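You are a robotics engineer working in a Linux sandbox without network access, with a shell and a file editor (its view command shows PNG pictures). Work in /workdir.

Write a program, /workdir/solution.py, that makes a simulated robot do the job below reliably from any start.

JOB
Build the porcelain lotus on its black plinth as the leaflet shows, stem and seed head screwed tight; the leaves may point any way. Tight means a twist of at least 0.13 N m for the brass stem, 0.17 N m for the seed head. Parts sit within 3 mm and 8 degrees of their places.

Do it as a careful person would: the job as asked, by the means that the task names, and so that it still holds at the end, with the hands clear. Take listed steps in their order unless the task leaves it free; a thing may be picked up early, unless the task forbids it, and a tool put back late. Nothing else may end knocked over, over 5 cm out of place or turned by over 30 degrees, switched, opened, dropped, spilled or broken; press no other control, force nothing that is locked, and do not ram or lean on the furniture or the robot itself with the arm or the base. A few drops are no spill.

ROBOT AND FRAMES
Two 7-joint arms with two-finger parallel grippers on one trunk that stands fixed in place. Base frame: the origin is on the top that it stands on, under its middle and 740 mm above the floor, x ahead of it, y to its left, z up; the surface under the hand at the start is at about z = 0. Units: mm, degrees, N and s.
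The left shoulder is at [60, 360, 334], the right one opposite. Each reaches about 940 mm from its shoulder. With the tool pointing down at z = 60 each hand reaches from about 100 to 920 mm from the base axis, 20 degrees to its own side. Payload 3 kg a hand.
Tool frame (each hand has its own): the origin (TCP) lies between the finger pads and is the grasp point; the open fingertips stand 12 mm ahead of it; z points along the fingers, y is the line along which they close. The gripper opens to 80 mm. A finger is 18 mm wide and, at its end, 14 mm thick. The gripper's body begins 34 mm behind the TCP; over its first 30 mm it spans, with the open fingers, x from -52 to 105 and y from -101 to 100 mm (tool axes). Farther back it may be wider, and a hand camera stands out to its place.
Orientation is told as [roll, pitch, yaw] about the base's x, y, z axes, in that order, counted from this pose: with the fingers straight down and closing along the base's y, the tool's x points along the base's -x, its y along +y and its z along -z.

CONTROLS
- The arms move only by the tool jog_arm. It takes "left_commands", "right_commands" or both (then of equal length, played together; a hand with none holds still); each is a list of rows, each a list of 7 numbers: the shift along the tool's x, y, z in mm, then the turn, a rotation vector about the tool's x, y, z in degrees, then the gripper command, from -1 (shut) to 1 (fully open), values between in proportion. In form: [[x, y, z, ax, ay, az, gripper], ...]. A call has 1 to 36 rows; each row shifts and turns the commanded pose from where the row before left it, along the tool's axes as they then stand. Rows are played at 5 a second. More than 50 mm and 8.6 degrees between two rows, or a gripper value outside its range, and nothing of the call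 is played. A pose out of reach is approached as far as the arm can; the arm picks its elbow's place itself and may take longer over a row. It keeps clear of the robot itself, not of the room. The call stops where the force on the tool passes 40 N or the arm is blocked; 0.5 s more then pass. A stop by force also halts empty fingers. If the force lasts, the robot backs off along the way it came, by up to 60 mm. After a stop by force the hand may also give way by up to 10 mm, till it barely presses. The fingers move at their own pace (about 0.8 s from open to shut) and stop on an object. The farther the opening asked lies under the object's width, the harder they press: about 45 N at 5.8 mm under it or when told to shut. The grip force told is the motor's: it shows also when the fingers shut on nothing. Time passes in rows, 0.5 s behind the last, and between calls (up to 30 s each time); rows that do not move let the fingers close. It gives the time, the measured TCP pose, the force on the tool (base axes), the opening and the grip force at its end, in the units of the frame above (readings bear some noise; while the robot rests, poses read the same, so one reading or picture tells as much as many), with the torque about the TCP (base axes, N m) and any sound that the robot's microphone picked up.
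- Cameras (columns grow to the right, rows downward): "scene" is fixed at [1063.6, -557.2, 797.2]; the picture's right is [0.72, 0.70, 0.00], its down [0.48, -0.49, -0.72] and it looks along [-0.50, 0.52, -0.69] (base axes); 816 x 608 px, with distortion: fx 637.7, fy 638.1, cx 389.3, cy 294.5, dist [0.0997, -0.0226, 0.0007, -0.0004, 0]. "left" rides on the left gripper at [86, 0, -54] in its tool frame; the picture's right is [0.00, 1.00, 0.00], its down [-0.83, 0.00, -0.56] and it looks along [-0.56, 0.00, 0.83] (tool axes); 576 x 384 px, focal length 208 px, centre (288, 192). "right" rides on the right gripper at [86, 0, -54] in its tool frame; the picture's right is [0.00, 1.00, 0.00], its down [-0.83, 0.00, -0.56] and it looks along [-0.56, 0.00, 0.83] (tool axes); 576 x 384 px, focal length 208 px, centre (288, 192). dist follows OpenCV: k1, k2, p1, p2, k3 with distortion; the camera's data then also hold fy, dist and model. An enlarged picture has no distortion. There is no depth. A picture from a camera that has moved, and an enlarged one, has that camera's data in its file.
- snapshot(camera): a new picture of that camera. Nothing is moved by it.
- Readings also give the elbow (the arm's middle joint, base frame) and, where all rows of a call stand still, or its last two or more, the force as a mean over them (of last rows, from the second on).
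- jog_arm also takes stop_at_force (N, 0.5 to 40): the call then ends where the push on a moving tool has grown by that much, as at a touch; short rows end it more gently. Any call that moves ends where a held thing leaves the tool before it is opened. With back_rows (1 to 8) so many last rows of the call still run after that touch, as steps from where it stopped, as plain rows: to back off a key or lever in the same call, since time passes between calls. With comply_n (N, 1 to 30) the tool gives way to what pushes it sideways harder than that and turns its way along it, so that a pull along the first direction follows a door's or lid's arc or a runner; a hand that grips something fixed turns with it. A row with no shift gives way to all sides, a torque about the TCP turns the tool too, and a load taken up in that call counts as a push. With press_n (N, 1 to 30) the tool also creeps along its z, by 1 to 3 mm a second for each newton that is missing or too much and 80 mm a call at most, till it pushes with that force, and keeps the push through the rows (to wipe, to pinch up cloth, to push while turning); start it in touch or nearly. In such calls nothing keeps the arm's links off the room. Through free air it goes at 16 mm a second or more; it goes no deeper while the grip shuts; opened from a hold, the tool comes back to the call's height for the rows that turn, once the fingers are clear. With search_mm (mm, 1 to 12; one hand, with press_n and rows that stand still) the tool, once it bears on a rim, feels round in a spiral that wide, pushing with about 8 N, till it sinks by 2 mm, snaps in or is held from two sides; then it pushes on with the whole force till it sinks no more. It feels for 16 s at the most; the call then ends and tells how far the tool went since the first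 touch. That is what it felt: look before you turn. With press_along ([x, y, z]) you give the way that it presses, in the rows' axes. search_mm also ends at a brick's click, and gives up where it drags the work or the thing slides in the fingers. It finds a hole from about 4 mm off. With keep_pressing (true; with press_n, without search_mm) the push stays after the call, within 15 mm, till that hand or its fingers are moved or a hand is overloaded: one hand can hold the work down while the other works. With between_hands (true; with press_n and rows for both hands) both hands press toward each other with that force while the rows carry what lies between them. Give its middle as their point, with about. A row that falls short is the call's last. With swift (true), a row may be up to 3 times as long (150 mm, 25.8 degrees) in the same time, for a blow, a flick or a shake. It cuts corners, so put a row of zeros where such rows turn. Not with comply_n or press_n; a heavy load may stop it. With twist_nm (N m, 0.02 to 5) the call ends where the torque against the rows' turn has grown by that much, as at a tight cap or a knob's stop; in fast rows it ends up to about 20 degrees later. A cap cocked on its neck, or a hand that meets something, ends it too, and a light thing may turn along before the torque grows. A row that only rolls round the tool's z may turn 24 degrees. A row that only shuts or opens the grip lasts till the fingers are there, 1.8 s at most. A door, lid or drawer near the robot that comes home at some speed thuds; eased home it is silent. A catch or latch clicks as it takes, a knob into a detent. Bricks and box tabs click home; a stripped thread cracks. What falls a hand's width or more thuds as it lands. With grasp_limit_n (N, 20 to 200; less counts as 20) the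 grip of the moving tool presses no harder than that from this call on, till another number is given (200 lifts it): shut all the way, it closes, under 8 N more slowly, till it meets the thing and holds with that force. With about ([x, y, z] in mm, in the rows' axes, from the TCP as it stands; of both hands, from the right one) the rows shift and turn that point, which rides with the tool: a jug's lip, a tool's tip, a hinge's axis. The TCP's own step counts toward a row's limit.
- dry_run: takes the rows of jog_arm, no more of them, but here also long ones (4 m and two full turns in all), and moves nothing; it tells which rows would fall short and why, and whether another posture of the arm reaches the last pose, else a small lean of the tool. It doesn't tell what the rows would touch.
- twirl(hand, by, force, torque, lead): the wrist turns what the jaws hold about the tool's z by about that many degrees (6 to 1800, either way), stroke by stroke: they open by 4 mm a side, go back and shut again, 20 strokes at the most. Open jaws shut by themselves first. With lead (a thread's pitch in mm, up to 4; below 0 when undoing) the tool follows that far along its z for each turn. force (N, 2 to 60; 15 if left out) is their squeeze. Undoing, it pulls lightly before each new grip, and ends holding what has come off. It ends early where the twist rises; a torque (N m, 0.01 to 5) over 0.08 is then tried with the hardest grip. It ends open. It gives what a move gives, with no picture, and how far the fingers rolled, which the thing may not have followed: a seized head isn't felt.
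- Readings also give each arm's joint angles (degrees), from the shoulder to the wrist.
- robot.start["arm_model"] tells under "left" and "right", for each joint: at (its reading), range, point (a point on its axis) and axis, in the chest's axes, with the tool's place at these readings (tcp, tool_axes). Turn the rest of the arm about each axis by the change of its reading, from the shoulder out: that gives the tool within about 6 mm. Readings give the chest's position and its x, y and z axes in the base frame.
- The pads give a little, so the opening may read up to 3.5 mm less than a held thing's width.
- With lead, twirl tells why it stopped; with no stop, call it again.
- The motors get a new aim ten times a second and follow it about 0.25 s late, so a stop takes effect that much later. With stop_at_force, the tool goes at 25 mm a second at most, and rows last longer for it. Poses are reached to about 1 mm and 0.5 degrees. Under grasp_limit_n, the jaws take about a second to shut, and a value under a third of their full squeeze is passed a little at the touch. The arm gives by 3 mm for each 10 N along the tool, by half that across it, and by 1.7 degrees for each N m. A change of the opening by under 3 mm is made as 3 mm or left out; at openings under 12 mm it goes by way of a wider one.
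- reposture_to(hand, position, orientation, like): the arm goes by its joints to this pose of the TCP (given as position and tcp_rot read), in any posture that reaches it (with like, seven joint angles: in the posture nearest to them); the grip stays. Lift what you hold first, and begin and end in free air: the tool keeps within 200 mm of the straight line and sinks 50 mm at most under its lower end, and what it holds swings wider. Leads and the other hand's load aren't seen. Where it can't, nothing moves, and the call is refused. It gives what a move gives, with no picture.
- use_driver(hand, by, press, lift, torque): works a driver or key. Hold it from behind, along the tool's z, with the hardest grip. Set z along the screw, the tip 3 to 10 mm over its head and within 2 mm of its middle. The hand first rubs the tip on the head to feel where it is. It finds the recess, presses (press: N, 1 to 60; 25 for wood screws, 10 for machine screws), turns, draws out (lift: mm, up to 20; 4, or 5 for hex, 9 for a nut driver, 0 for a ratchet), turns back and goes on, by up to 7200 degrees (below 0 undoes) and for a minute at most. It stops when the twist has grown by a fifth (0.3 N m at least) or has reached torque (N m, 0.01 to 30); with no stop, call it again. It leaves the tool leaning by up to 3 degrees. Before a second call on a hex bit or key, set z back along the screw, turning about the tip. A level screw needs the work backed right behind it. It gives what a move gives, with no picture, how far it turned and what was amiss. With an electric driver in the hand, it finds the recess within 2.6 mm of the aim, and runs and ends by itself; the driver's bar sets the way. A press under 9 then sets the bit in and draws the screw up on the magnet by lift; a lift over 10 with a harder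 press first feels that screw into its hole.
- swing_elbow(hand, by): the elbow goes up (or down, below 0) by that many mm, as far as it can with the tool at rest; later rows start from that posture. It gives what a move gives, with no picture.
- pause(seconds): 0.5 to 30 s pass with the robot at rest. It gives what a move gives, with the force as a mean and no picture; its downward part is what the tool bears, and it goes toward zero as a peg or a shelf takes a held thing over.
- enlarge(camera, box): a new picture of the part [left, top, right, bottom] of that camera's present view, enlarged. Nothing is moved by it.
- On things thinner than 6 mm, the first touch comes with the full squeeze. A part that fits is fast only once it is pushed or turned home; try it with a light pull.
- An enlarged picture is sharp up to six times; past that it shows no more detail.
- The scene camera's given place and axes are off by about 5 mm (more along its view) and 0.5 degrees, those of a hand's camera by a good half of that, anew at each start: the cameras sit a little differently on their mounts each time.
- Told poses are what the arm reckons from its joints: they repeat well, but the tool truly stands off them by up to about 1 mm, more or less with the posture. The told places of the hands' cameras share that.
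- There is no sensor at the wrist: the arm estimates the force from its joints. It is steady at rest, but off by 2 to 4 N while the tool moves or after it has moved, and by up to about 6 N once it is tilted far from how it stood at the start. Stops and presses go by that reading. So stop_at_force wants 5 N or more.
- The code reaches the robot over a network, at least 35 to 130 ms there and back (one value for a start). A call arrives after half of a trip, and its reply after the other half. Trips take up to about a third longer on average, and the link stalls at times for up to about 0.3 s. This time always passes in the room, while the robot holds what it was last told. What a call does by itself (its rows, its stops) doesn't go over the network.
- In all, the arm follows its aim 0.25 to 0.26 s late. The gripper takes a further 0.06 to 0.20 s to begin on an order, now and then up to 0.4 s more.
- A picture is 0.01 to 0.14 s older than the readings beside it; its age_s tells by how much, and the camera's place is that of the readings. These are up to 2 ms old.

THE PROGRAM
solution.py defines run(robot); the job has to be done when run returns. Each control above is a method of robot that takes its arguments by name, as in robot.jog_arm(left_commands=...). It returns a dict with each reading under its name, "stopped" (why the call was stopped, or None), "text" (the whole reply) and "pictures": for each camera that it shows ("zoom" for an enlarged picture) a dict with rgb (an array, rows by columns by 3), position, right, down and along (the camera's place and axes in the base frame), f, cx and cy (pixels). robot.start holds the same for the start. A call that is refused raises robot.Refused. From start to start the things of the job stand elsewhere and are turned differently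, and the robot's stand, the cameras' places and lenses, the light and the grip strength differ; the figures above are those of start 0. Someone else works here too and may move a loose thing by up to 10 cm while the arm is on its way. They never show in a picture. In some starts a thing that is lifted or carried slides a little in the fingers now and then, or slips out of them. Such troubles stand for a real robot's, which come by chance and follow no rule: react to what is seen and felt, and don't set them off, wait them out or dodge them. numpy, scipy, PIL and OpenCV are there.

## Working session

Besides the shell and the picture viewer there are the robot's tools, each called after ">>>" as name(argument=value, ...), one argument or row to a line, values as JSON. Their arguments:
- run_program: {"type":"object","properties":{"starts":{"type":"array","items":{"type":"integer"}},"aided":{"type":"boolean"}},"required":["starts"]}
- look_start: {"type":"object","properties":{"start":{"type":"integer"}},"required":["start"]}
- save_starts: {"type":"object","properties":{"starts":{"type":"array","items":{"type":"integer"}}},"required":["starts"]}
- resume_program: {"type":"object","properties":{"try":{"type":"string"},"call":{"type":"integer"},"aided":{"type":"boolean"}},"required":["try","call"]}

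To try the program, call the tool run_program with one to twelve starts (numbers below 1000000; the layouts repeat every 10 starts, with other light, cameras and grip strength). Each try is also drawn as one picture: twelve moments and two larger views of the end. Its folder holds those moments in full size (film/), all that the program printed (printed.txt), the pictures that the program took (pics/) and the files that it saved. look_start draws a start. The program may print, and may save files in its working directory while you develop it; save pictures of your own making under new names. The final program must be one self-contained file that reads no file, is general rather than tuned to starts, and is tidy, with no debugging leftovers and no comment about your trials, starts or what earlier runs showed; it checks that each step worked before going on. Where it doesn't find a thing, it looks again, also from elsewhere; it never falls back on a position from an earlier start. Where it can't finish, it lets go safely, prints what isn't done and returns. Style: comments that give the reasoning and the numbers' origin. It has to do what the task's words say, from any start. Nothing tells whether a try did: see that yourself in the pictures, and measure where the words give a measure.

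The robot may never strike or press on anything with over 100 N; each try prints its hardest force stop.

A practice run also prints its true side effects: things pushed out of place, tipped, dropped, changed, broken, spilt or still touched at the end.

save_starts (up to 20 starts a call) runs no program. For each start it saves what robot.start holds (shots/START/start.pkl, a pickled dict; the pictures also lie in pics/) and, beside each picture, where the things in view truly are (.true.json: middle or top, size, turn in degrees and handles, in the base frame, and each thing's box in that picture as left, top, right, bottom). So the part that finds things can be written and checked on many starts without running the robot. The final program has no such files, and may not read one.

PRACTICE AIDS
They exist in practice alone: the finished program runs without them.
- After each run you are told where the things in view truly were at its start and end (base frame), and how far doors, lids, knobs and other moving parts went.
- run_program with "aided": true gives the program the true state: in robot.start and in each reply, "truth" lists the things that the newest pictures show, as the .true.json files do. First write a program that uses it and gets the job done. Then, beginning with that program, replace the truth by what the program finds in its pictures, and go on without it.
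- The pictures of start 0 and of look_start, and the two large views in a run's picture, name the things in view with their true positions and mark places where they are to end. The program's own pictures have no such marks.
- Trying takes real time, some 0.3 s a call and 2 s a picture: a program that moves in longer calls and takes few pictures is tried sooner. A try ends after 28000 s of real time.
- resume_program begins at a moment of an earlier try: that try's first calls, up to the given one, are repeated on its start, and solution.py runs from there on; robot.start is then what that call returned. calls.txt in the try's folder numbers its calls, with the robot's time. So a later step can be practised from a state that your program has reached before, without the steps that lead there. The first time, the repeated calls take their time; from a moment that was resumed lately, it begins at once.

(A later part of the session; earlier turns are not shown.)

```bash
cd /workdir/work && wc -l src/*.py && grep ' X ' ../runs/016_start*/log.txt | head -120
```

```text
   97 src/data1.py
   86 src/dev.py
  143 src/hand.py
  350 src/job.py
   95 src/motion.py
  320 src/parts.py
  162 src/vision.py
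   42 src/x_torque.py
 1295 total
../runs/016_start21/log.txt:[ 101.4] X rod24 stem-plinth 106.0 head-stem -20.0 plinth 90.0 [471.0, -14.0, 21.0]
../runs/016_start21/log.txt:[ 112.1] X rod limit 200 F 33.4 {} turned 24 T 0.14 0.27 0.12  stem-plinth 100.0 head-stem -13.0 plinth 89.0 [470.0, -15.0, 21.0]
../runs/016_start21/log.txt:[ 120.0] X rod limit 200 F 34.5 {} turned 24 T 0.09 0.07 0.11  stem-plinth 99.0 head-stem -11.0 plinth 88.0 [468.0, -17.0, 21.0]
../runs/016_start21/log.txt:[ 135.7] X foot limit 20 F 17.3 {} turned 23 T 0.3 1.05 0.57  stem-plinth 100.0 head-stem -11.0 plinth 87.0 [469.0, -11.0, 21.0]
../runs/016_start21/log.txt:[ 144.4] X foot limit 20 F 20.4 {} turned 24 T 0.47 0.41 0.49  stem-plinth 98.0 head-stem -9.0 plinth 87.0 [471.0, -13.0, 20.0]
../runs/016_start21/log.txt:[ 153.6] X foot limit 24 F 18.9 {} turned 24 T 0.44 0.6 0.51  stem-plinth 96.0 head-stem -7.0 plinth 87.0 [471.0, -13.0, 21.0]
../runs/016_start21/log.txt:[ 160.9] X foot limit 24 F 20.5 {'twist_nm': 0.15} turned 2 T 0.37 0.47 0.53 STOP stem-plinth 96.0 head-stem -9.0 plinth 89.0 [473.0, -13.0, 21.0]
../runs/016_start21/log.txt:[ 169.0] X foot limit 24 F 19.3 {'twist_nm': 0.2} turned 21 T 0.49 0.39 0.47 STOP stem-plinth 96.0 head-stem -5.0 plinth 85.0 [468.0, -11.0, 20.0]
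../runs/016_start21/log.txt:[ 177.2] X foot limit 24 F 20.8 {'twist_nm': 0.3} turned 24 T 0.81 0.45 0.44  stem-plinth 94.0 head-stem -3.0 plinth 85.0 [470.0, -11.0, 21.0]
../runs/016_start21/log.txt:[ 185.7] X foot limit 24 F 21.8 {'twist_nm': 0.4} turned 23 T 0.36 0.45 0.49  stem-plinth 90.0 head-stem 1.0 plinth 85.0 [471.0, -12.0, 20.0]
../runs/016_start21/log.txt:[ 193.1] X foot limit 30 F 32.5 {} turned 23 T 0.37 0.54 0.44  stem-plinth 90.0 head-stem 1.0 plinth 85.0 [471.0, -13.0, 21.0]
../runs/016_start24/log.txt:[ 119.0] X rod24 stem-plinth 103.0 head-stem -10.0 plinth 90.0 [470.0, -10.0, 21.0]
../runs/016_start24/log.txt:[ 128.0] X rod limit 200 F 40.1 {} turned 24 T 0.18 0.35 0.17  stem-plinth 91.0 head-stem 2.0 plinth 90.0 [470.0, -10.0, 21.0]
../runs/016_start24/log.txt:[ 136.1] X rod limit 200 F 40.6 {} turned 23 T 0.01 0.21 0.05  stem-plinth 91.0 head-stem 2.0 plinth 90.0 [470.0, -10.0, 21.0]
../runs/016_start24/log.txt:[ 151.3] X foot limit 20 F 19.3 {} turned 24 T -0.18 -0.13 -0.11  stem-plinth 91.0 head-stem 2.0 plinth 90.0 [470.0, -10.0, 21.0]
../runs/016_start24/log.txt:[ 157.9] X foot limit 20 F 19.3 {} turned 24 T -0.15 -0.27 -0.19  stem-plinth 91.0 head-stem 2.0 plinth 90.0 [470.0, -10.0, 21.0]
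../runs/016_start24/log.txt:[ 165.7] X foot limit 24 F 23.3 {} turned 24 T -0.15 -0.1 -0.11  stem-plinth 91.0 head-stem 2.0 plinth 90.0 [470.0, -10.0, 21.0]
../runs/016_start24/log.txt:[ 172.6] X foot limit 24 F 24.5 {'twist_nm': 0.15} turned 0 T 0.02 -0.01 -0.11 STOP stem-plinth 91.0 head-stem 2.0 plinth 90.0 [470.0, -10.0, 21.0]
../runs/016_start24/log.txt:[ 179.0] X foot limit 24 F 24.7 {'twist_nm': 0.2} turned 0 T -0.1 -0.12 -0.12 STOP stem-plinth 91.0 head-stem 2.0 plinth 90.0 [470.0, -10.0, 21.0]
../runs/016_start24/log.txt:[ 186.3] X foot limit 24 F 23.6 {'twist_nm': 0.3} turned 24 T -0.17 -0.08 -0.06  stem-plinth 91.0 head-stem 2.0 plinth 90.0 [470.0, -10.0, 21.0]
../runs/016_start24/log.txt:[ 195.0] X foot limit 24 F 24.1 {'twist_nm': 0.4} turned 24 T -0.09 -0.23 -0.22  stem-plinth 91.0 head-stem 2.0 plinth 90.0 [470.0, -10.0, 21.0]
../runs/016_start24/log.txt:[ 202.8] X foot limit 30 F 23.3 {} turned 24 T -0.18 -0.09 -0.16  stem-plinth 91.0 head-stem 2.0 plinth 90.0 [470.0, -10.0, 21.0]
../runs/016_start27/log.txt:[  92.5] X rod24 stem-plinth 105.0 head-stem -135.0 plinth 87.0 [471.0, -10.0, 21.0]
../runs/016_start27/log.txt:[ 104.0] X rod limit 200 F 22.2 {} turned 24 T 0.15 0.14 -0.03  stem-plinth 106.0 head-stem -135.0 plinth 86.0 [472.0, -10.0, 21.0]
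../runs/016_start27/log.txt:[ 110.0] X rod limit 200 F 21.5 {} turned 24 T 0.05 0.21 0.12  stem-plinth 106.0 head-stem -135.0 plinth 86.0 [472.0, -10.0, 21.0]
../runs/016_start27/log.txt:[ 123.7] X foot limit 20 F 22.2 {} turned 24 T 0.26 0.42 0.2  stem-plinth 99.0 head-stem -128.0 plinth 86.0 [472.0, -10.0, 21.0]
../runs/016_start27/log.txt:[ 131.6] X foot limit 20 F 22.6 {} turned 24 T 0.44 0.42 0.2  stem-plinth 97.0 head-stem -126.0 plinth 86.0 [472.0, -10.0, 21.0]
../runs/016_start27/log.txt:[ 139.3] X foot limit 24 F 21.8 {} turned 24 T 0.35 0.45 0.22  stem-plinth 98.0 head-stem -126.0 plinth 85.0 [472.0, -10.0, 21.0]
../runs/016_start27/log.txt:[ 147.6] X foot limit 24 F 21.9 {'twist_nm': 0.15} turned 24 T 0.36 0.41 0.37  stem-plinth 98.0 head-stem -126.0 plinth 85.0 [471.0, -10.0, 21.0]
../runs/016_start27/log.txt:[ 155.3] X foot limit 24 F 21.9 {'twist_nm': 0.2} turned 24 T 0.39 -0.04 0.14  stem-plinth 97.0 head-stem -125.0 plinth 85.0 [472.0, -10.0, 21.0]
../runs/016_start27/log.txt:[ 163.2] X foot limit 24 F 21.9 {'twist_nm': 0.3} turned 24 T 0.35 0.24 0.19  stem-plinth 93.0 head-stem -121.0 plinth 85.0 [471.0, -10.0, 21.0]
../runs/016_start27/log.txt:[ 170.5] X foot limit 24 F 22.0 {'twist_nm': 0.4} turned 24 T 0.33 0.22 0.27  stem-plinth 91.0 head-stem -116.0 plinth 82.0 [471.0, -8.0, 21.0]
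../runs/016_start27/log.txt:[ 178.2] X foot limit 30 F 21.7 {} turned 24 T 0.27 0.26 0.18  stem-plinth 90.0 head-stem -114.0 plinth 81.0 [472.0, -8.0, 21.0]
../runs/016_start30/log.txt:[ 228.5] X rod24 stem-plinth 75.0 head-stem 14.0 plinth 90.0 [465.0, -13.0, 21.0]
../runs/016_start30/log.txt:[ 238.3] X rod limit 200 F 43.9 {} turned 24 T 0.1 0.2 -0.02  stem-plinth 67.0 head-stem 22.0 plinth 90.0 [465.0, -13.0, 21.0]
../runs/016_start30/log.txt:[ 246.1] X rod limit 200 F 43.9 {} turned 24 T -0.02 0.25 0.12  stem-plinth 67.0 head-stem 22.0 plinth 90.0 [465.0, -13.0, 21.0]
../runs/016_start30/log.txt:[ 261.5] X foot limit 20 F 21.2 {} turned 24 T 0.47 0.46 0.29  stem-plinth 67.0 head-stem 22.0 plinth 90.0 [465.0, -13.0, 21.0]
../runs/016_start30/log.txt:[ 269.6] X foot limit 20 F 22.2 {} turned 23 T 0.27 0.73 0.18  stem-plinth 67.0 head-stem 22.0 plinth 90.0 [465.0, -13.0, 21.0]
../runs/016_start30/log.txt:[ 278.1] X foot limit 24 F 22.4 {} turned 23 T 0.49 0.67 0.44  stem-plinth 67.0 head-stem 22.0 plinth 90.0 [465.0, -13.0, 21.0]
../runs/016_start30/log.txt:[ 285.7] X foot limit 24 F 21.8 {'twist_nm': 0.15} turned 1 T 0.5 0.35 0.33 STOP stem-plinth 67.0 head-stem 22.0 plinth 90.0 [465.0, -13.0, 21.0]
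../runs/016_start30/log.txt:[ 292.6] X foot limit 24 F 20.4 {'twist_nm': 0.2} turned 9 T 0.32 0.42 0.58 STOP stem-plinth 67.0 head-stem 22.0 plinth 90.0 [465.0, -13.0, 21.0]
../runs/016_start30/log.txt:[ 300.5] X foot limit 24 F 22.8 {'twist_nm': 0.3} turned 24 T 0.38 0.53 0.36  stem-plinth 67.0 head-stem 22.0 plinth 90.0 [465.0, -13.0, 21.0]
../runs/016_start30/log.txt:[ 309.3] X foot limit 24 F 21.4 {'twist_nm': 0.4} turned 22 T 0.19 0.43 0.3 STOP stem-plinth 67.0 head-stem 22.0 plinth 90.0 [465.0, -13.0, 21.0]
../runs/016_start30/log.txt:[ 316.7] X foot limit 30 F 25.6 {} turned 23 T 0.49 0.61 0.27  stem-plinth 67.0 head-stem 22.0 plinth 90.0 [465.0, -13.0, 21.0]
../runs/016_start30/log.txt:[ 466.8] X head24 stem-plinth 67.0 head-stem 39.0 plinth 90.0 [465.0, -13.0, 21.0]
../runs/016_start30/log.txt:[ 484.2] X head limit 20 F 17.8 {} turned 24 T 0.11 0.2 0.1  stem-plinth 67.0 head-stem 39.0 plinth 90.0 [465.0, -13.0, 20.0]
../runs/016_start30/log.txt:[ 490.7] X head limit 24 F 20.9 {} turned 24 T 0.02 0.32 0.2  stem-plinth 67.0 head-stem 39.0 plinth 90.0 [465.0, -13.0, 20.0]
../runs/016_start30/log.txt:[ 497.1] X head limit 24 F 21.4 {'twist_nm': 0.15} turned 1 T 0.09 0.15 0.16 STOP stem-plinth 67.0 head-stem 39.0 plinth 90.0 [465.0, -13.0, 20.0]
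../runs/016_start30/log.txt:[ 503.5] X head limit 24 F 21.5 {'twist_nm': 0.2} turned 1 T 0.06 -0.03 0.06 STOP stem-plinth 67.0 head-stem 39.0 plinth 90.0 [465.0, -13.0, 20.0]
../runs/016_start30/log.txt:[ 509.9] X head limit 24 F 21.6 {'twist_nm': 0.3} turned 2 T 0.15 0.02 0.06 STOP stem-plinth 67.0 head-stem 39.0 plinth 90.0 [465.0, -13.0, 20.0]
../runs/016_start30/log.txt:[ 516.3] X head limit 24 F 21.1 {'twist_nm': 0.4} turned 2 T -0.02 -0.02 0.04 STOP stem-plinth 67.0 head-stem 39.0 plinth 90.0 [465.0, -13.0, 20.0]
../runs/016_start30/log.txt:[ 522.8] X head limit 24 F 21.8 {'twist_nm': 0.5} turned 24 T 0.07 0.23 0.09  stem-plinth 67.0 head-stem 39.0 plinth 90.0 [465.0, -13.0, 20.0]
../runs/016_start30/log.txt:[ 530.5] X head limit 30 F 26.2 {} turned 24 T 0.07 0.18 0.02  stem-plinth 67.0 head-stem 39.0 plinth 90.0 [465.0, -13.0, 20.0]
../runs/016_start30/log.txt:[ 542.6] X twirl ['clock: 542.6', 'fingers rolled: 2.0', 'strokes: 2', 'stopped: the twist at the wrist rose to the torque asked for'] stem-plinth 67.0 head-stem 39.0 plinth 90.0 [465.0, -13.0, 20.0]
../runs/016_start30/log.txt:[ 550.0] X head limit 200 F 44.0 {'twist_nm': 0.4} turned 1 T 0.15 0.02 0.08 STOP stem-plinth 68.0 head-stem 39.0 plinth 90.0 [465.0, -13.0, 20.0]
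../runs/016_start30/log.txt:[ 556.3] X head limit 200 F 43.9 {'twist_nm': 0.6} turned 3 T 0.03 0.02 0.14 STOP stem-plinth 68.0 head-stem 41.0 plinth 90.0 [465.0, -13.0, 20.0]
../runs/016_start30/log.txt:[ 563.4] X head limit 200 F 43.5 {} turned 24 T 0.05 0.22 0.13  stem-plinth 67.0 head-stem 39.0 plinth 90.0 [465.0, -13.0, 20.0]
../runs/016_start30/log.txt:[ 570.7] X head limit 200 F 43.9 {} turned 24 T -0.07 0.21 0.1  stem-plinth 67.0 head-stem 39.0 plinth 90.0 [465.0, -13.0, 20.0]
../runs/016_start33/log.txt:[ 105.3] X rod24 stem-plinth 112.0 head-stem -85.0 plinth 89.0 [469.0, -17.0, 21.0]
../runs/016_start33/log.txt:[ 116.7] X rod limit 200 F 28.4 {} turned 24 T 0.06 0.09 0.02  stem-plinth 112.0 head-stem -81.0 plinth 85.0 [465.0, -19.0, 21.0]
../runs/016_start33/log.txt:[ 125.4] X rod limit 200 F 21.8 {} turned 24 T -0.02 0.07 0.01  stem-plinth 112.0 head-stem -80.0 plinth 84.0 [463.0, -21.0, 21.0]
../runs/016_start33/log.txt:[ 141.3] X foot limit 20 F 14.5 {} turned 24 T 0.01 0.17 0.3  stem-plinth 105.0 head-stem -71.0 plinth 82.0 [463.0, -13.0, 21.0]
../runs/016_start33/log.txt:[ 150.1] X foot limit 20 F 15.0 {} turned 23 T -0.29 0.2 -0.02  stem-plinth 103.0 head-stem -70.0 plinth 83.0 [466.0, -13.0, 21.0]
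../runs/016_start33/log.txt:[ 158.4] X foot limit 24 F 20.7 {} turned 24 T -0.66 -0.06 0.0  stem-plinth 100.0 head-stem -67.0 plinth 83.0 [467.0, -13.0, 21.0]
../runs/016_start33/log.txt:[ 165.7] X foot limit 24 F 22.7 {'twist_nm': 0.15} turned 2 T -0.66 -0.39 -0.21 STOP stem-plinth 99.0 head-stem -67.0 plinth 84.0 [468.0, -14.0, 21.0]
../runs/016_start33/log.txt:[ 174.0] X foot limit 24 F 22.7 {'twist_nm': 0.2} turned 22 T -0.88 -0.05 0.21  stem-plinth 96.0 head-stem -63.0 plinth 83.0 [467.0, -14.0, 21.0]
../runs/016_start33/log.txt:[ 182.6] X foot limit 24 F 23.1 {'twist_nm': 0.3} turned 22 T -0.71 -0.09 0.07  stem-plinth 92.0 head-stem -59.0 plinth 83.0 [468.0, -14.0, 21.0]
../runs/016_start33/log.txt:[ 191.2] X foot limit 24 F 23.8 {'twist_nm': 0.4} turned 22 T -0.89 0.12 0.21  stem-plinth 91.0 head-stem -58.0 plinth 83.0 [468.0, -15.0, 21.0]
../runs/016_start33/log.txt:[ 199.2] X foot limit 30 F 27.9 {} turned 22 T -0.67 -0.11 0.1  stem-plinth 91.0 head-stem -58.0 plinth 83.0 [469.0, -15.0, 21.0]
../runs/016_start33/log.txt:[ 558.3] X head24 stem-plinth 92.0 head-stem -48.0 plinth 82.0 [463.0, -10.0, 21.0]
../runs/016_start33/log.txt:[ 575.8] X head limit 20 F 16.3 {} turned 24 T 0.16 0.44 0.15  stem-plinth 92.0 head-stem -48.0 plinth 82.0 [463.0, -10.0, 21.0]
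../runs/016_start33/log.txt:[ 584.2] X head limit 24 F 22.1 {} turned 23 T 0.07 0.39 0.1  stem-plinth 91.0 head-stem -48.0 plinth 83.0 [463.0, -10.0, 21.0]
../runs/016_start33/log.txt:[ 591.8] X head limit 24 F 21.0 {'twist_nm': 0.15} turned 1 T 0.22 0.05 0.19 STOP stem-plinth 92.0 head-stem -45.0 plinth 83.0 [463.0, -10.0, 21.0]
../runs/016_start33/log.txt:[ 597.1] X head limit 24 F 22.1 {'twist_nm': 0.2} turned 4 T 0.14 0.03 0.2 STOP stem-plinth 92.0 head-stem -46.0 plinth 83.0 [463.0, -10.0, 21.0]
../runs/016_start33/log.txt:[ 603.1] X head limit 24 F 21.1 {'twist_nm': 0.3} turned 10 T 0.18 0.02 0.08 STOP stem-plinth 91.0 head-stem -47.0 plinth 83.0 [463.0, -10.0, 21.0]
../runs/016_start33/log.txt:[ 610.9] X head limit 24 F 21.2 {'twist_nm': 0.4} turned 10 T 0.07 -0.07 0.12 STOP stem-plinth 91.0 head-stem -47.0 plinth 83.0 [463.0, -10.0, 21.0]
../runs/016_start33/log.txt:[ 617.2] X head limit 24 F 21.1 {'twist_nm': 0.5} turned 11 T 0.15 0.11 0.15 STOP stem-plinth 91.0 head-stem -47.0 plinth 83.0 [463.0, -10.0, 21.0]
../runs/016_start33/log.txt:[ 625.0] X head limit 30 F 27.8 {} turned 23 T 0.21 0.59 0.23  stem-plinth 91.0 head-stem -48.0 plinth 83.0 [463.0, -10.0, 21.0]
../runs/016_start33/log.txt:[ 637.9] X twirl ['clock: 637.9', 'fingers rolled: 13.0', 'strokes: 2', 'stopped: the twist at the wrist rose to the torque asked for'] stem-plinth 91.0 head-stem -47.0 plinth 83.0 [463.0, -10.0, 21.0]
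../runs/016_start33/log.txt:[ 645.3] X head limit 200 F 27.7 {'twist_nm': 0.4} turned 12 T 0.29 0.11 0.16 STOP stem-plinth 91.0 head-stem -47.0 plinth 83.0 [463.0, -10.0, 21.0]
../runs/016_start33/log.txt:[ 653.6] X head limit 200 F 28.4 {'twist_nm': 0.6} turned 23 T 0.24 0.56 0.18  stem-plinth 91.0 head-stem -48.0 plinth 83.0 [463.0, -10.0, 21.0]
../runs/016_start33/log.txt:[ 660.1] X head limit 200 F 28.4 {} turned 23 T 0.23 0.52 0.14  stem-plinth 92.0 head-stem -48.0 plinth 82.0 [463.0, -10.0, 21.0]
../runs/016_start33/log.txt:[ 668.3] X head limit 200 F 27.8 {} turned 23 T 0.18 0.48 0.12  stem-plinth 91.0 head-stem -48.0 plinth 83.0 [463.0, -10.0, 21.0]
```

```bash
cd /workdir/work && cat src/job.py
```

```text
# ---------------------------------------------------------------- the job

@dataclass
class Grip:
    height: float           # of the TCP over the part's underside; the fingertips stay off its petals or stalk
    pitch: float            # at 40 degrees the stem passes the palm, and the hand still clears the table
    width: float            # what the jaws read on it
    opening: float          # for the approach
    force: float = 200      # no limit


GRIPS = {STEM: Grip(155, 0, 8, 30), BEAD: Grip(17.5, 40, 17, 32), LARGE_LEAF: Grip(17.5, 40, 17, 32),
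         SMALL_LEAF: Grip(17.5, 40, 17, 32), SEPALS: Grip(17.5, 0, 17, 26), WIDEST: Grip(20.5, 0, 17, 25),
         WIDE: Grip(20.5, 0, 17, 25), NARROW: Grip(22.5, 0, 17, 24),
         SMALLEST: Grip(26, 0, 57, 70, 20),     # too tight for fingers inside: by two opposite tips
         SEED_HEAD: Grip(24, 0, 26, 40, 24)}

ORDER = (STEM, BEAD, LARGE_LEAF, BEAD, SMALL_LEAF, BEAD, SEPALS, WIDEST, WIDE, NARROW, SMALLEST, SEED_HEAD)
PETAL_YAWS = {SEPALS: 90, WIDEST: 0, WIDE: 22.5, NARROW: 90, SMALLEST: 0}      # the leaflet's view from above
DRAG = {SEPALS: 0, WIDEST: 0, WIDE: 0, NARROW: 0, SMALLEST: 0}
TURNS, LEAD = {STEM: 4, SEED_HEAD: 6}, 1.25        # from resting on the thread to the hard stop; M8
TIP_TOP = PLINTH_TOP + STEM_LENGTH
SURE = 0.4          # a part that is there scores 0.45 to 0.9, a wrong guess under 0.35
PECKS = [0 * UP] * 2 + [r * heading(a) for r in (1.2, 2.4) for a in range(0, 360, 60)]


class Lotus:
    def __init__(self, robot):
        self.hands = [Hand(robot, 'right'), Hand(robot, 'left')]
        self.plinth, self.stack = None, []

    def other(self, hand):
        return self.hands[hand is self.hands[0]]

    @property
    def level(self):
        """The height at which the next part belongs."""
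        return PLINTH_TOP + sum(kind.height for kind in self.stack)

    # ------------------------------------------------ finding

    def fit_plinth(self, view, near, within):
        """Updates the plinth's pose from a view from the side, where the flower hides little of it."""
        places = near * [1, 1, 0] + grid(steps(within, 3), steps(within, 3), [0])[:, None]
        place, axes = best_pose(PLINTH.shape[::2], [view], places, spins(90, 4), 2.5)
        plinth = Part(PLINTH, *refine(PLINTH.shape, [view], place, axes, FLAT, UP, (4, 3, 2, 1.5, 1, 1)))
        if plinth.score([view]) > SURE:
            self.plinth = plinth
        return self.plinth is plinth

    def find_plinth(self, hand, survey):
        return any(self.fit_plinth(hand.zoom(spot, 110), spot, 30) for _, spot in survey.spots(PLINTH)[:2])

    def surveys(self, lookout):
        """What both hands see from this lookout, and the plinth's present place."""
        for hand in self.hands:
            hand.to_lookout()
        surveys = {}
        for hand in self.hands:
            hand.to_lookout(lookout)
            surveys[hand] = hand.survey()
        return surveys

    def find(self, kind):
        """Such a part, the hand on its side, and that hand's survey."""
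        for lookout in LOOKOUTS:
            surveys = self.surveys(lookout)
            if not any(self.find_plinth(*pair) for pair in surveys.items()):
                continue
            spots = [(merit, spot, hand) for hand in self.hands for merit, spot in surveys[hand].spots(kind)
                     if (spot - self.plinth.place)[1] * hand.side > -20]
            for _, spot, hand in sorted(spots, key=lambda found: -found[0]):
                if self.on_flower(spot, surveys[hand].view.eye):
                    continue
                self.other(hand).to_lookout()
                points = [spot, spot + UP * kind.top] if kind is STEM else spot
                views = hand.stereo(points, kind.reach + 22 - 0.5 * kind.size * (kind in LEAVES))
                score, part = recognise(kind, views, spot, surveys[hand].table)
                if score > SURE and (not self.stack or np.hypot(*(part.place - self.plinth.place)[:2]) > 30):
                    return hand, part, surveys[hand]
        raise Setback(f'no {kind.name} is to be seen')

    def on_flower(self, spot, eye):
        """Whether the line of sight to this spot passes the parts that are on the stem."""
        sight = np.linspace(spot, eye, 60)
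        sight = sight[sight[:, 2] < self.level]
        return len(self.stack) > 1 and np.hypot(*(sight - self.plinth.place)[:, :2].T).min() < 30

    # ------------------------------------------------ picking up

    def grasps(self, hand, part):
        """TCP poses that hold the part so that it can go on the stem."""
        grip, kind = GRIPS[part.kind], part.kind
        if part.tilt > 60:      # a bead on its side: from above, with its bore along the tool's x
            yaw = np.degrees(np.arctan2(part.axes[1, 2], part.axes[0, 2]))
            return [(part.at(9) + 3 * UP, attitude(yaw + way)) for way in (0, 180)]
        yaws = (part.yaw + steps(30, 10) if kind in LEAVES else           # the blade lies under the hand
                part.yaw + np.arange(30, 360, 60) if kind is SMALLEST else np.arange(0, 360, 10))
        return [(part.at(grip.height), righting(UP, part.axes[:, 2]) @ attitude(yaw, grip.pitch)) for yaw in yaws]

    def choose_grasp(self, hand, part, survey, avoid):
        """The grasp whose way in and out is the clearest, with the wrist well inside its range."""
        points, costs = hand_points(GRIPS[part.kind].opening), []
        grasps = self.grasps(hand, part)
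        for p, R in grasps:
            way = p + np.array([0 * UP, -20 * R[:, 2], -60 * R[:, 2], 90 * UP])
            body = way[:, None] + points @ R.T
            radius, z = np.hypot(*(body - self.plinth.place)[..., :2].T), body[..., 2].T
            flower = np.sum((z < TIP_TOP + 15) & (radius < np.where(z < 125, 115, 75))) * bool(self.stack)
            yaw = hand.split(R)[0]
            bearing = np.degrees(np.arctan2(p[1] - 360 * hand.side, p[0] - 60))        # from the shoulder
            wrist = way[2] * [1, 1, 0] + TRAVEL * UP - 210 * R[:, 2] - [60, 360 * hand.side, 334]
            strain = 100 * (max(abs(yaw - bearing + 45 * hand.side) - 140, 0)          # joint 7: 164 either way
                            + max(np.linalg.norm(wrist) - 735, 0))                     # stretched at 780
            wish = abs(wrap(yaw - part.yaw)) * 3 if part.kind in LEAVES else abs(yaw - 0.8 * GRIPS[part.kind].pitch * hand.side)
            tried = sum(abs(wrap(yaw - before)) < 15 for before in avoid)
            costs.append(survey.crowding(body, part).sum() + 50 * flower + strain + 0.2 * wish + 300 * tried)
        return grasps[np.argmin(costs)]

    def pick_up(self, hand, part, survey, avoid):
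        kind, grip = part.kind, GRIPS[part.kind]
        p, R = self.choose_grasp(hand, part, survey, avoid)
        avoid.append(hand.split(R)[0])
        hand.opening = grip.opening
        before = p - 60 * R[:, 2]
        hand.move((before * [1, 1, 0] + TRAVEL * UP, R), (before, R))

        view = hand.zoom(part.points, 10)        # someone may have moved it meanwhile
        place, _ = best_pose(kind.shape, [view], part.place + grid(steps(6, 1), steps(6, 1), [0]), part.axes, 1)
        seen = Part(kind, *refine(kind.shape, [view], place, part.axes, FLAT, UP if kind.period else ()))
        if seen.score([view]) < SURE:
            raise Setback(f'the {kind.name} is no longer where it was')
        p = p + seen.place - part.place
        hand.move((p - 35 * R[:, 2], R))
        if not (hand.go((p - 3 * R[:, 2], R), stop_at_force=10) and hand.settle(p, R)):
            hand.go((before, R), step=20)
            raise Setback(f'something is in the way to the {kind.name}')

        hand.grip(0, grasp_limit_n=grip.force)
        if abs(hand.width - grip.width) > 4:
            hand.let_go()
            raise Setback(f'the jaws did not close on the {kind.name}')
        if seen.tilt > 60 and seen.axes[:, 2] @ R[:, 0] < 0:       # a bead's two ends are alike
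            seen = Part(kind, seen.at(kind.height), seen.axes @ turn([1, 0, 0], 180))
        hand.held, hand.source = seen.seen_from(hand.p, hand.R), (hand.p, hand.R)
        hand.held.place[1] -= hand.held.at(min(grip.height, kind.top))[1]      # the jaws centre it
        hand.move((hand.p + 20 * UP, hand.R), step=10)
        hand.rise()

    def put_back(self, hand):
        """Sets the held part down where it came from; the stem, whose peg is hard to meet, on the plinth."""
        p, R = hand.source
        if hand.held.kind is STEM:
            R = hand.upright(0)
            p = self.plinth.at(PLINTH_TOP) + [0, 33 * hand.side, 0] - R @ hand.held.place
        hand.rise()
        hand.go((p * [1, 1, 0] + TRAVEL * UP, R), (p + 35 * UP, R))
        hand.go((p, R), stop_at_force=7)
        hand.let_go()

    # ------------------------------------------------ threading

    def threading_axes(self, hand):
        """Tool axes that hold the part upright and turned as it is to sit."""
        kind, axis = hand.held.kind, hand.held.axes[:, 2]
        yaw = 0.8 * np.degrees(np.arctan2(axis[0], -axis[2])) * hand.side      # a leaning hand comes from its own side
        if kind in LEAVES or kind in PETAL_YAWS:
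            wanted = 35 if kind in LEAVES else wrap(self.plinth.yaw, 90) + PETAL_YAWS[kind] + DRAG[kind]
            yaw += wrap(wanted - hand.held.moved(0, hand.upright(yaw)).yaw, kind.period)
        return hand.upright(yaw)

    def sight_post(self, hand):
        """The foot of the upright through the stud or the stem's tip, as this hand sees it."""
        shape, base = (TIP, PLINTH_TOP * UP) if self.stack else (STUD, 0 * UP)
        view = hand.zoom(self.plinth.place + base + shape[0, 2] * UP, 22)
        places = self.plinth.place + base + grid(steps(8, 0.8), steps(8, 0.8), [0])
        place, axes = refine(shape, [view], *best_pose(shape, [view], places, LEVEL, 0.7), FLAT, reaches=(1, 1, 0.6, 0.4))
        if scores(shape, [view], place[None], LEVEL, 0.3)[0] > SURE:
            return place - base

    def lowest_base(self, hand):
        """How low the held part can be brought: onto its seat, unless the stem's tip meets the
        hand or the hand meets the parts below before that."""
        kind = hand.held.kind
        if kind in TURNS:
            return self.level + TURNS[kind] * LEAD + (kind is SEED_HEAD) * -0.5
        body = (hand_points(hand.width) - hand.held.place) @ hand.held.axes
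        over_bore = body[np.hypot(body[:, 0], body[:, 1]) < 6, 2]
        return max(self.level, self.level + 4 - body[:, 2].min(), TIP_TOP + 4 - over_bore.min(initial=TIP_TOP))

    def thread(self, hand):
        """Brings the held part down over the stud or the stem. Gives the foot of its upright."""
        kind = hand.held.kind
        top = TIP_TOP if self.stack else STUD_TOP
        for offset in PECKS:
            post = self.approach(hand, top)
            hand.look_in_hand()
            R = self.threading_axes(hand)
            p, lowest = post + offset - R @ hand.held.place, self.lowest_base(hand)
            hand.settle(p + (top + 5) * UP, R)
            if kind in TURNS:
                hand.go((p + (lowest - 3) * UP, R), stop_at_force=6)
            else:
                hand.go((p + lowest * UP, R), stop_at_force=10)
            base = hand.held.moved(hand.p, hand.R).place[2]
            if base < max((top + lowest) / 2 - 0.5, top - 9):
                return post
            hand.move((p + (top + 12) * UP, R), step=10)
        raise Setback(f'the {kind.name} does not go on')

    def approach(self, hand, top):
        """Looks at the post from 60 mm aside, where the held part does not hide it, then hovers over it."""
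        for lookout in LOOKOUTS:
            R = self.threading_axes(hand)
            yaw, lean = hand.split(R)
            aside, steep = 60 * heading(yaw), attitude(yaw, min(np.linalg.norm(lean), 40))
            hand.move((self.plinth.place + aside + TRAVEL * UP, steep))
            hand.look_in_hand()
            hover = (top + 12) * UP - R @ hand.held.place
            hand.move((self.plinth.place + aside + hover, steep))
            post = self.sight_post(hand)
            if post is not None:
                hand.move((post + hover, R))
                return post
            hand.rise()         # the plinth may have been moved
            hand.move((np.array([500, 330 * hand.side, TRAVEL + 60]), steep))
            self.other(hand).to_lookout(lookout)
            self.find_plinth(self.other(hand), self.other(hand).survey())
            self.other(hand).to_lookout()
        raise Setback('the top of the stem is not to be seen')

    def inspect(self, hand, kind):
        """The pose of such a part on the stem, or None. From the side, its height shows against
        the plinth in the same picture."""
        hand.opening = 80.0
        hand.move(hand.camera_at(self.plinth.place + [-30, 210 * hand.side, TRAVEL + 95], 20))
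        wanted = Part(kind, self.plinth.at(self.level), np.eye(3))
        view = hand.zoom(np.vstack([self.plinth.points, wanted.points, wanted.at(kind.top + 25)]), 12)
        if not self.fit_plinth(view, self.plinth.place, 12):
            raise Setback('the plinth is not where it was')
        places = self.plinth.place + grid(steps(1, 1), [0], np.arange(self.level - 20, TIP_TOP, 1.5))[:, None]
        place, axes = best_pose(kind.shape[::2], [view], places, spins(kind.period, 4), 1.2)
        part = Part(kind, *refine(kind.shape, [view], place, axes, np.eye(3)[::2], UP if kind.period else ()))
        return part if part.score([view]) > SURE and part.place[2] > self.level - 6 else None

    # ------------------------------------------------ screwing

    def hold_plinth(self, hand):
        """The plinth is loose and would turn along. Both fingertips press on its near edge, far
        apart, with the hand lying low under the petals and the other hand. Gives the way back."""
        yaw = 65 * hand.side + wrap(self.plinth.yaw - 65 * hand.side, 90)
        way = [(self.plinth.at(z) + r * heading(yaw), attitude(yaw, 68)) for r, z in ((150, 200), (85, 80), (49, 50))]
        hand.opening = 68.0
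        hand.move(*way)
        hand.play([[0] * 6] * 6, press_n=22, press_along=[float(v) for v in -UP @ hand.R], keep_pressing=True)
        return way[::-1]

    def screw(self, hand):
        """Screws the held part home in strokes of 270 degrees, which joint 7 allows at the plinth."""
        kind, grip = hand.held.kind, GRIPS[hand.held.kind]
        helper, post = self.other(hand), hand.held.moved(hand.p, hand.R).at(grip.height) * [1, 1, 0]
        way_back = self.hold_plinth(helper)
        first, last = 135 - 85 * hand.side, -135 - 85 * hand.side
        left = 360.0 * TURNS[kind]
        stroke = min(hand.split(hand.R)[0] - last, 90)
        hand.swivel(post, stroke, stroke * LEAD / 360)
        left -= stroke
        hand.held = None
        while left > -30:
            stroke = min(left + 31, 270)
            hand.grip(grip.width + 12)
            hand.roll(hand.split(hand.R)[0] - first)
            hand.settle(post + (self.level + max(left, 0) * LEAD / 360 + grip.height) * UP, attitude(first))
            hand.grip(0, grasp_limit_n=24)
            if abs(hand.width - grip.width) > 4:
                raise Setback(f'the {kind.name} is not on its thread')
            hand.roll(stroke, min(stroke, max(left, 0)) * LEAD / 360)
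            left -= stroke
        hand.grip(grip.width + 14)
        hand.move((post + (TRAVEL + 10) * UP, hand.R))
        if kind is STEM:
            self.tighten_foot(hand, post)
        helper.move(*way_back)
        helper.to_lookout()

    def tighten_foot(self, hand, post):
        """The pads slip on the 8 mm rod at about 0.13 N m; on the 24 mm foot they give three times that."""
        yaw = 90 * hand.side + 12
        R = attitude(yaw, 68)
        p, back = post + (PLINTH_TOP + 16) * UP + 6.5 * heading(yaw), 45 * heading(yaw)
        over = p * [1, 1, 0] + 2.7 * back + TRAVEL * UP
        hand.opening = 36.0
        hand.move((over, R), (p + back + 40 * UP, R), (p + back, R))
        for _ in range(2):
            hand.settle(p, R)
            hand.grip(0, grasp_limit_n=24)
            hand.swivel(post, 24)
            hand.grip(36)
        hand.move((p, R), (p + back, R), (p + back + 40 * UP, R), (over, R))

    # ------------------------------------------------ the whole

    def add(self, kind, avoid):
        hand, part, survey = self.find(kind)
        self.pick_up(hand, part, survey, avoid)
        self.plinth.place = self.thread(hand)
        if kind in TURNS:
            self.screw(hand)
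        else:
            hand.let_go()
        part = self.inspect(hand, kind)
        if part is None or abs(part.place[2] - self.level) > 4:
            print('INSPECT', kind.name, part and part.place)
        self.stack.append(kind)

    def clear_hands(self):
        for hand in self.hands:
            if hand.held is not None and hand.width > 3:
                self.put_back(hand)
            hand.held = None
            if hand.p[2] < TRAVEL - 5:
                hand.let_go()
            hand.to_lookout()

    def build(self):
        for hand in self.hands:
            hand.calibrate()
        for kind in ORDER:
            avoid = []
            for tries_left in range(4, -1, -1):
                try:
                    self.add(kind, avoid)
                    break
                except Setback as setback:
                    print(setback)
                    self.clear_hands()
                    if not tries_left:
                        raise
        self.clear_hands()


def run(robot):
    lotus = Lotus(robot)
    try:
        lotus.build()
    except (Setback, robot.Refused) as reason:
        print('Stopped:', reason)
        print('Not done:', ', '.join(kind.name for kind in ORDER[len(lotus.stack):]))
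```

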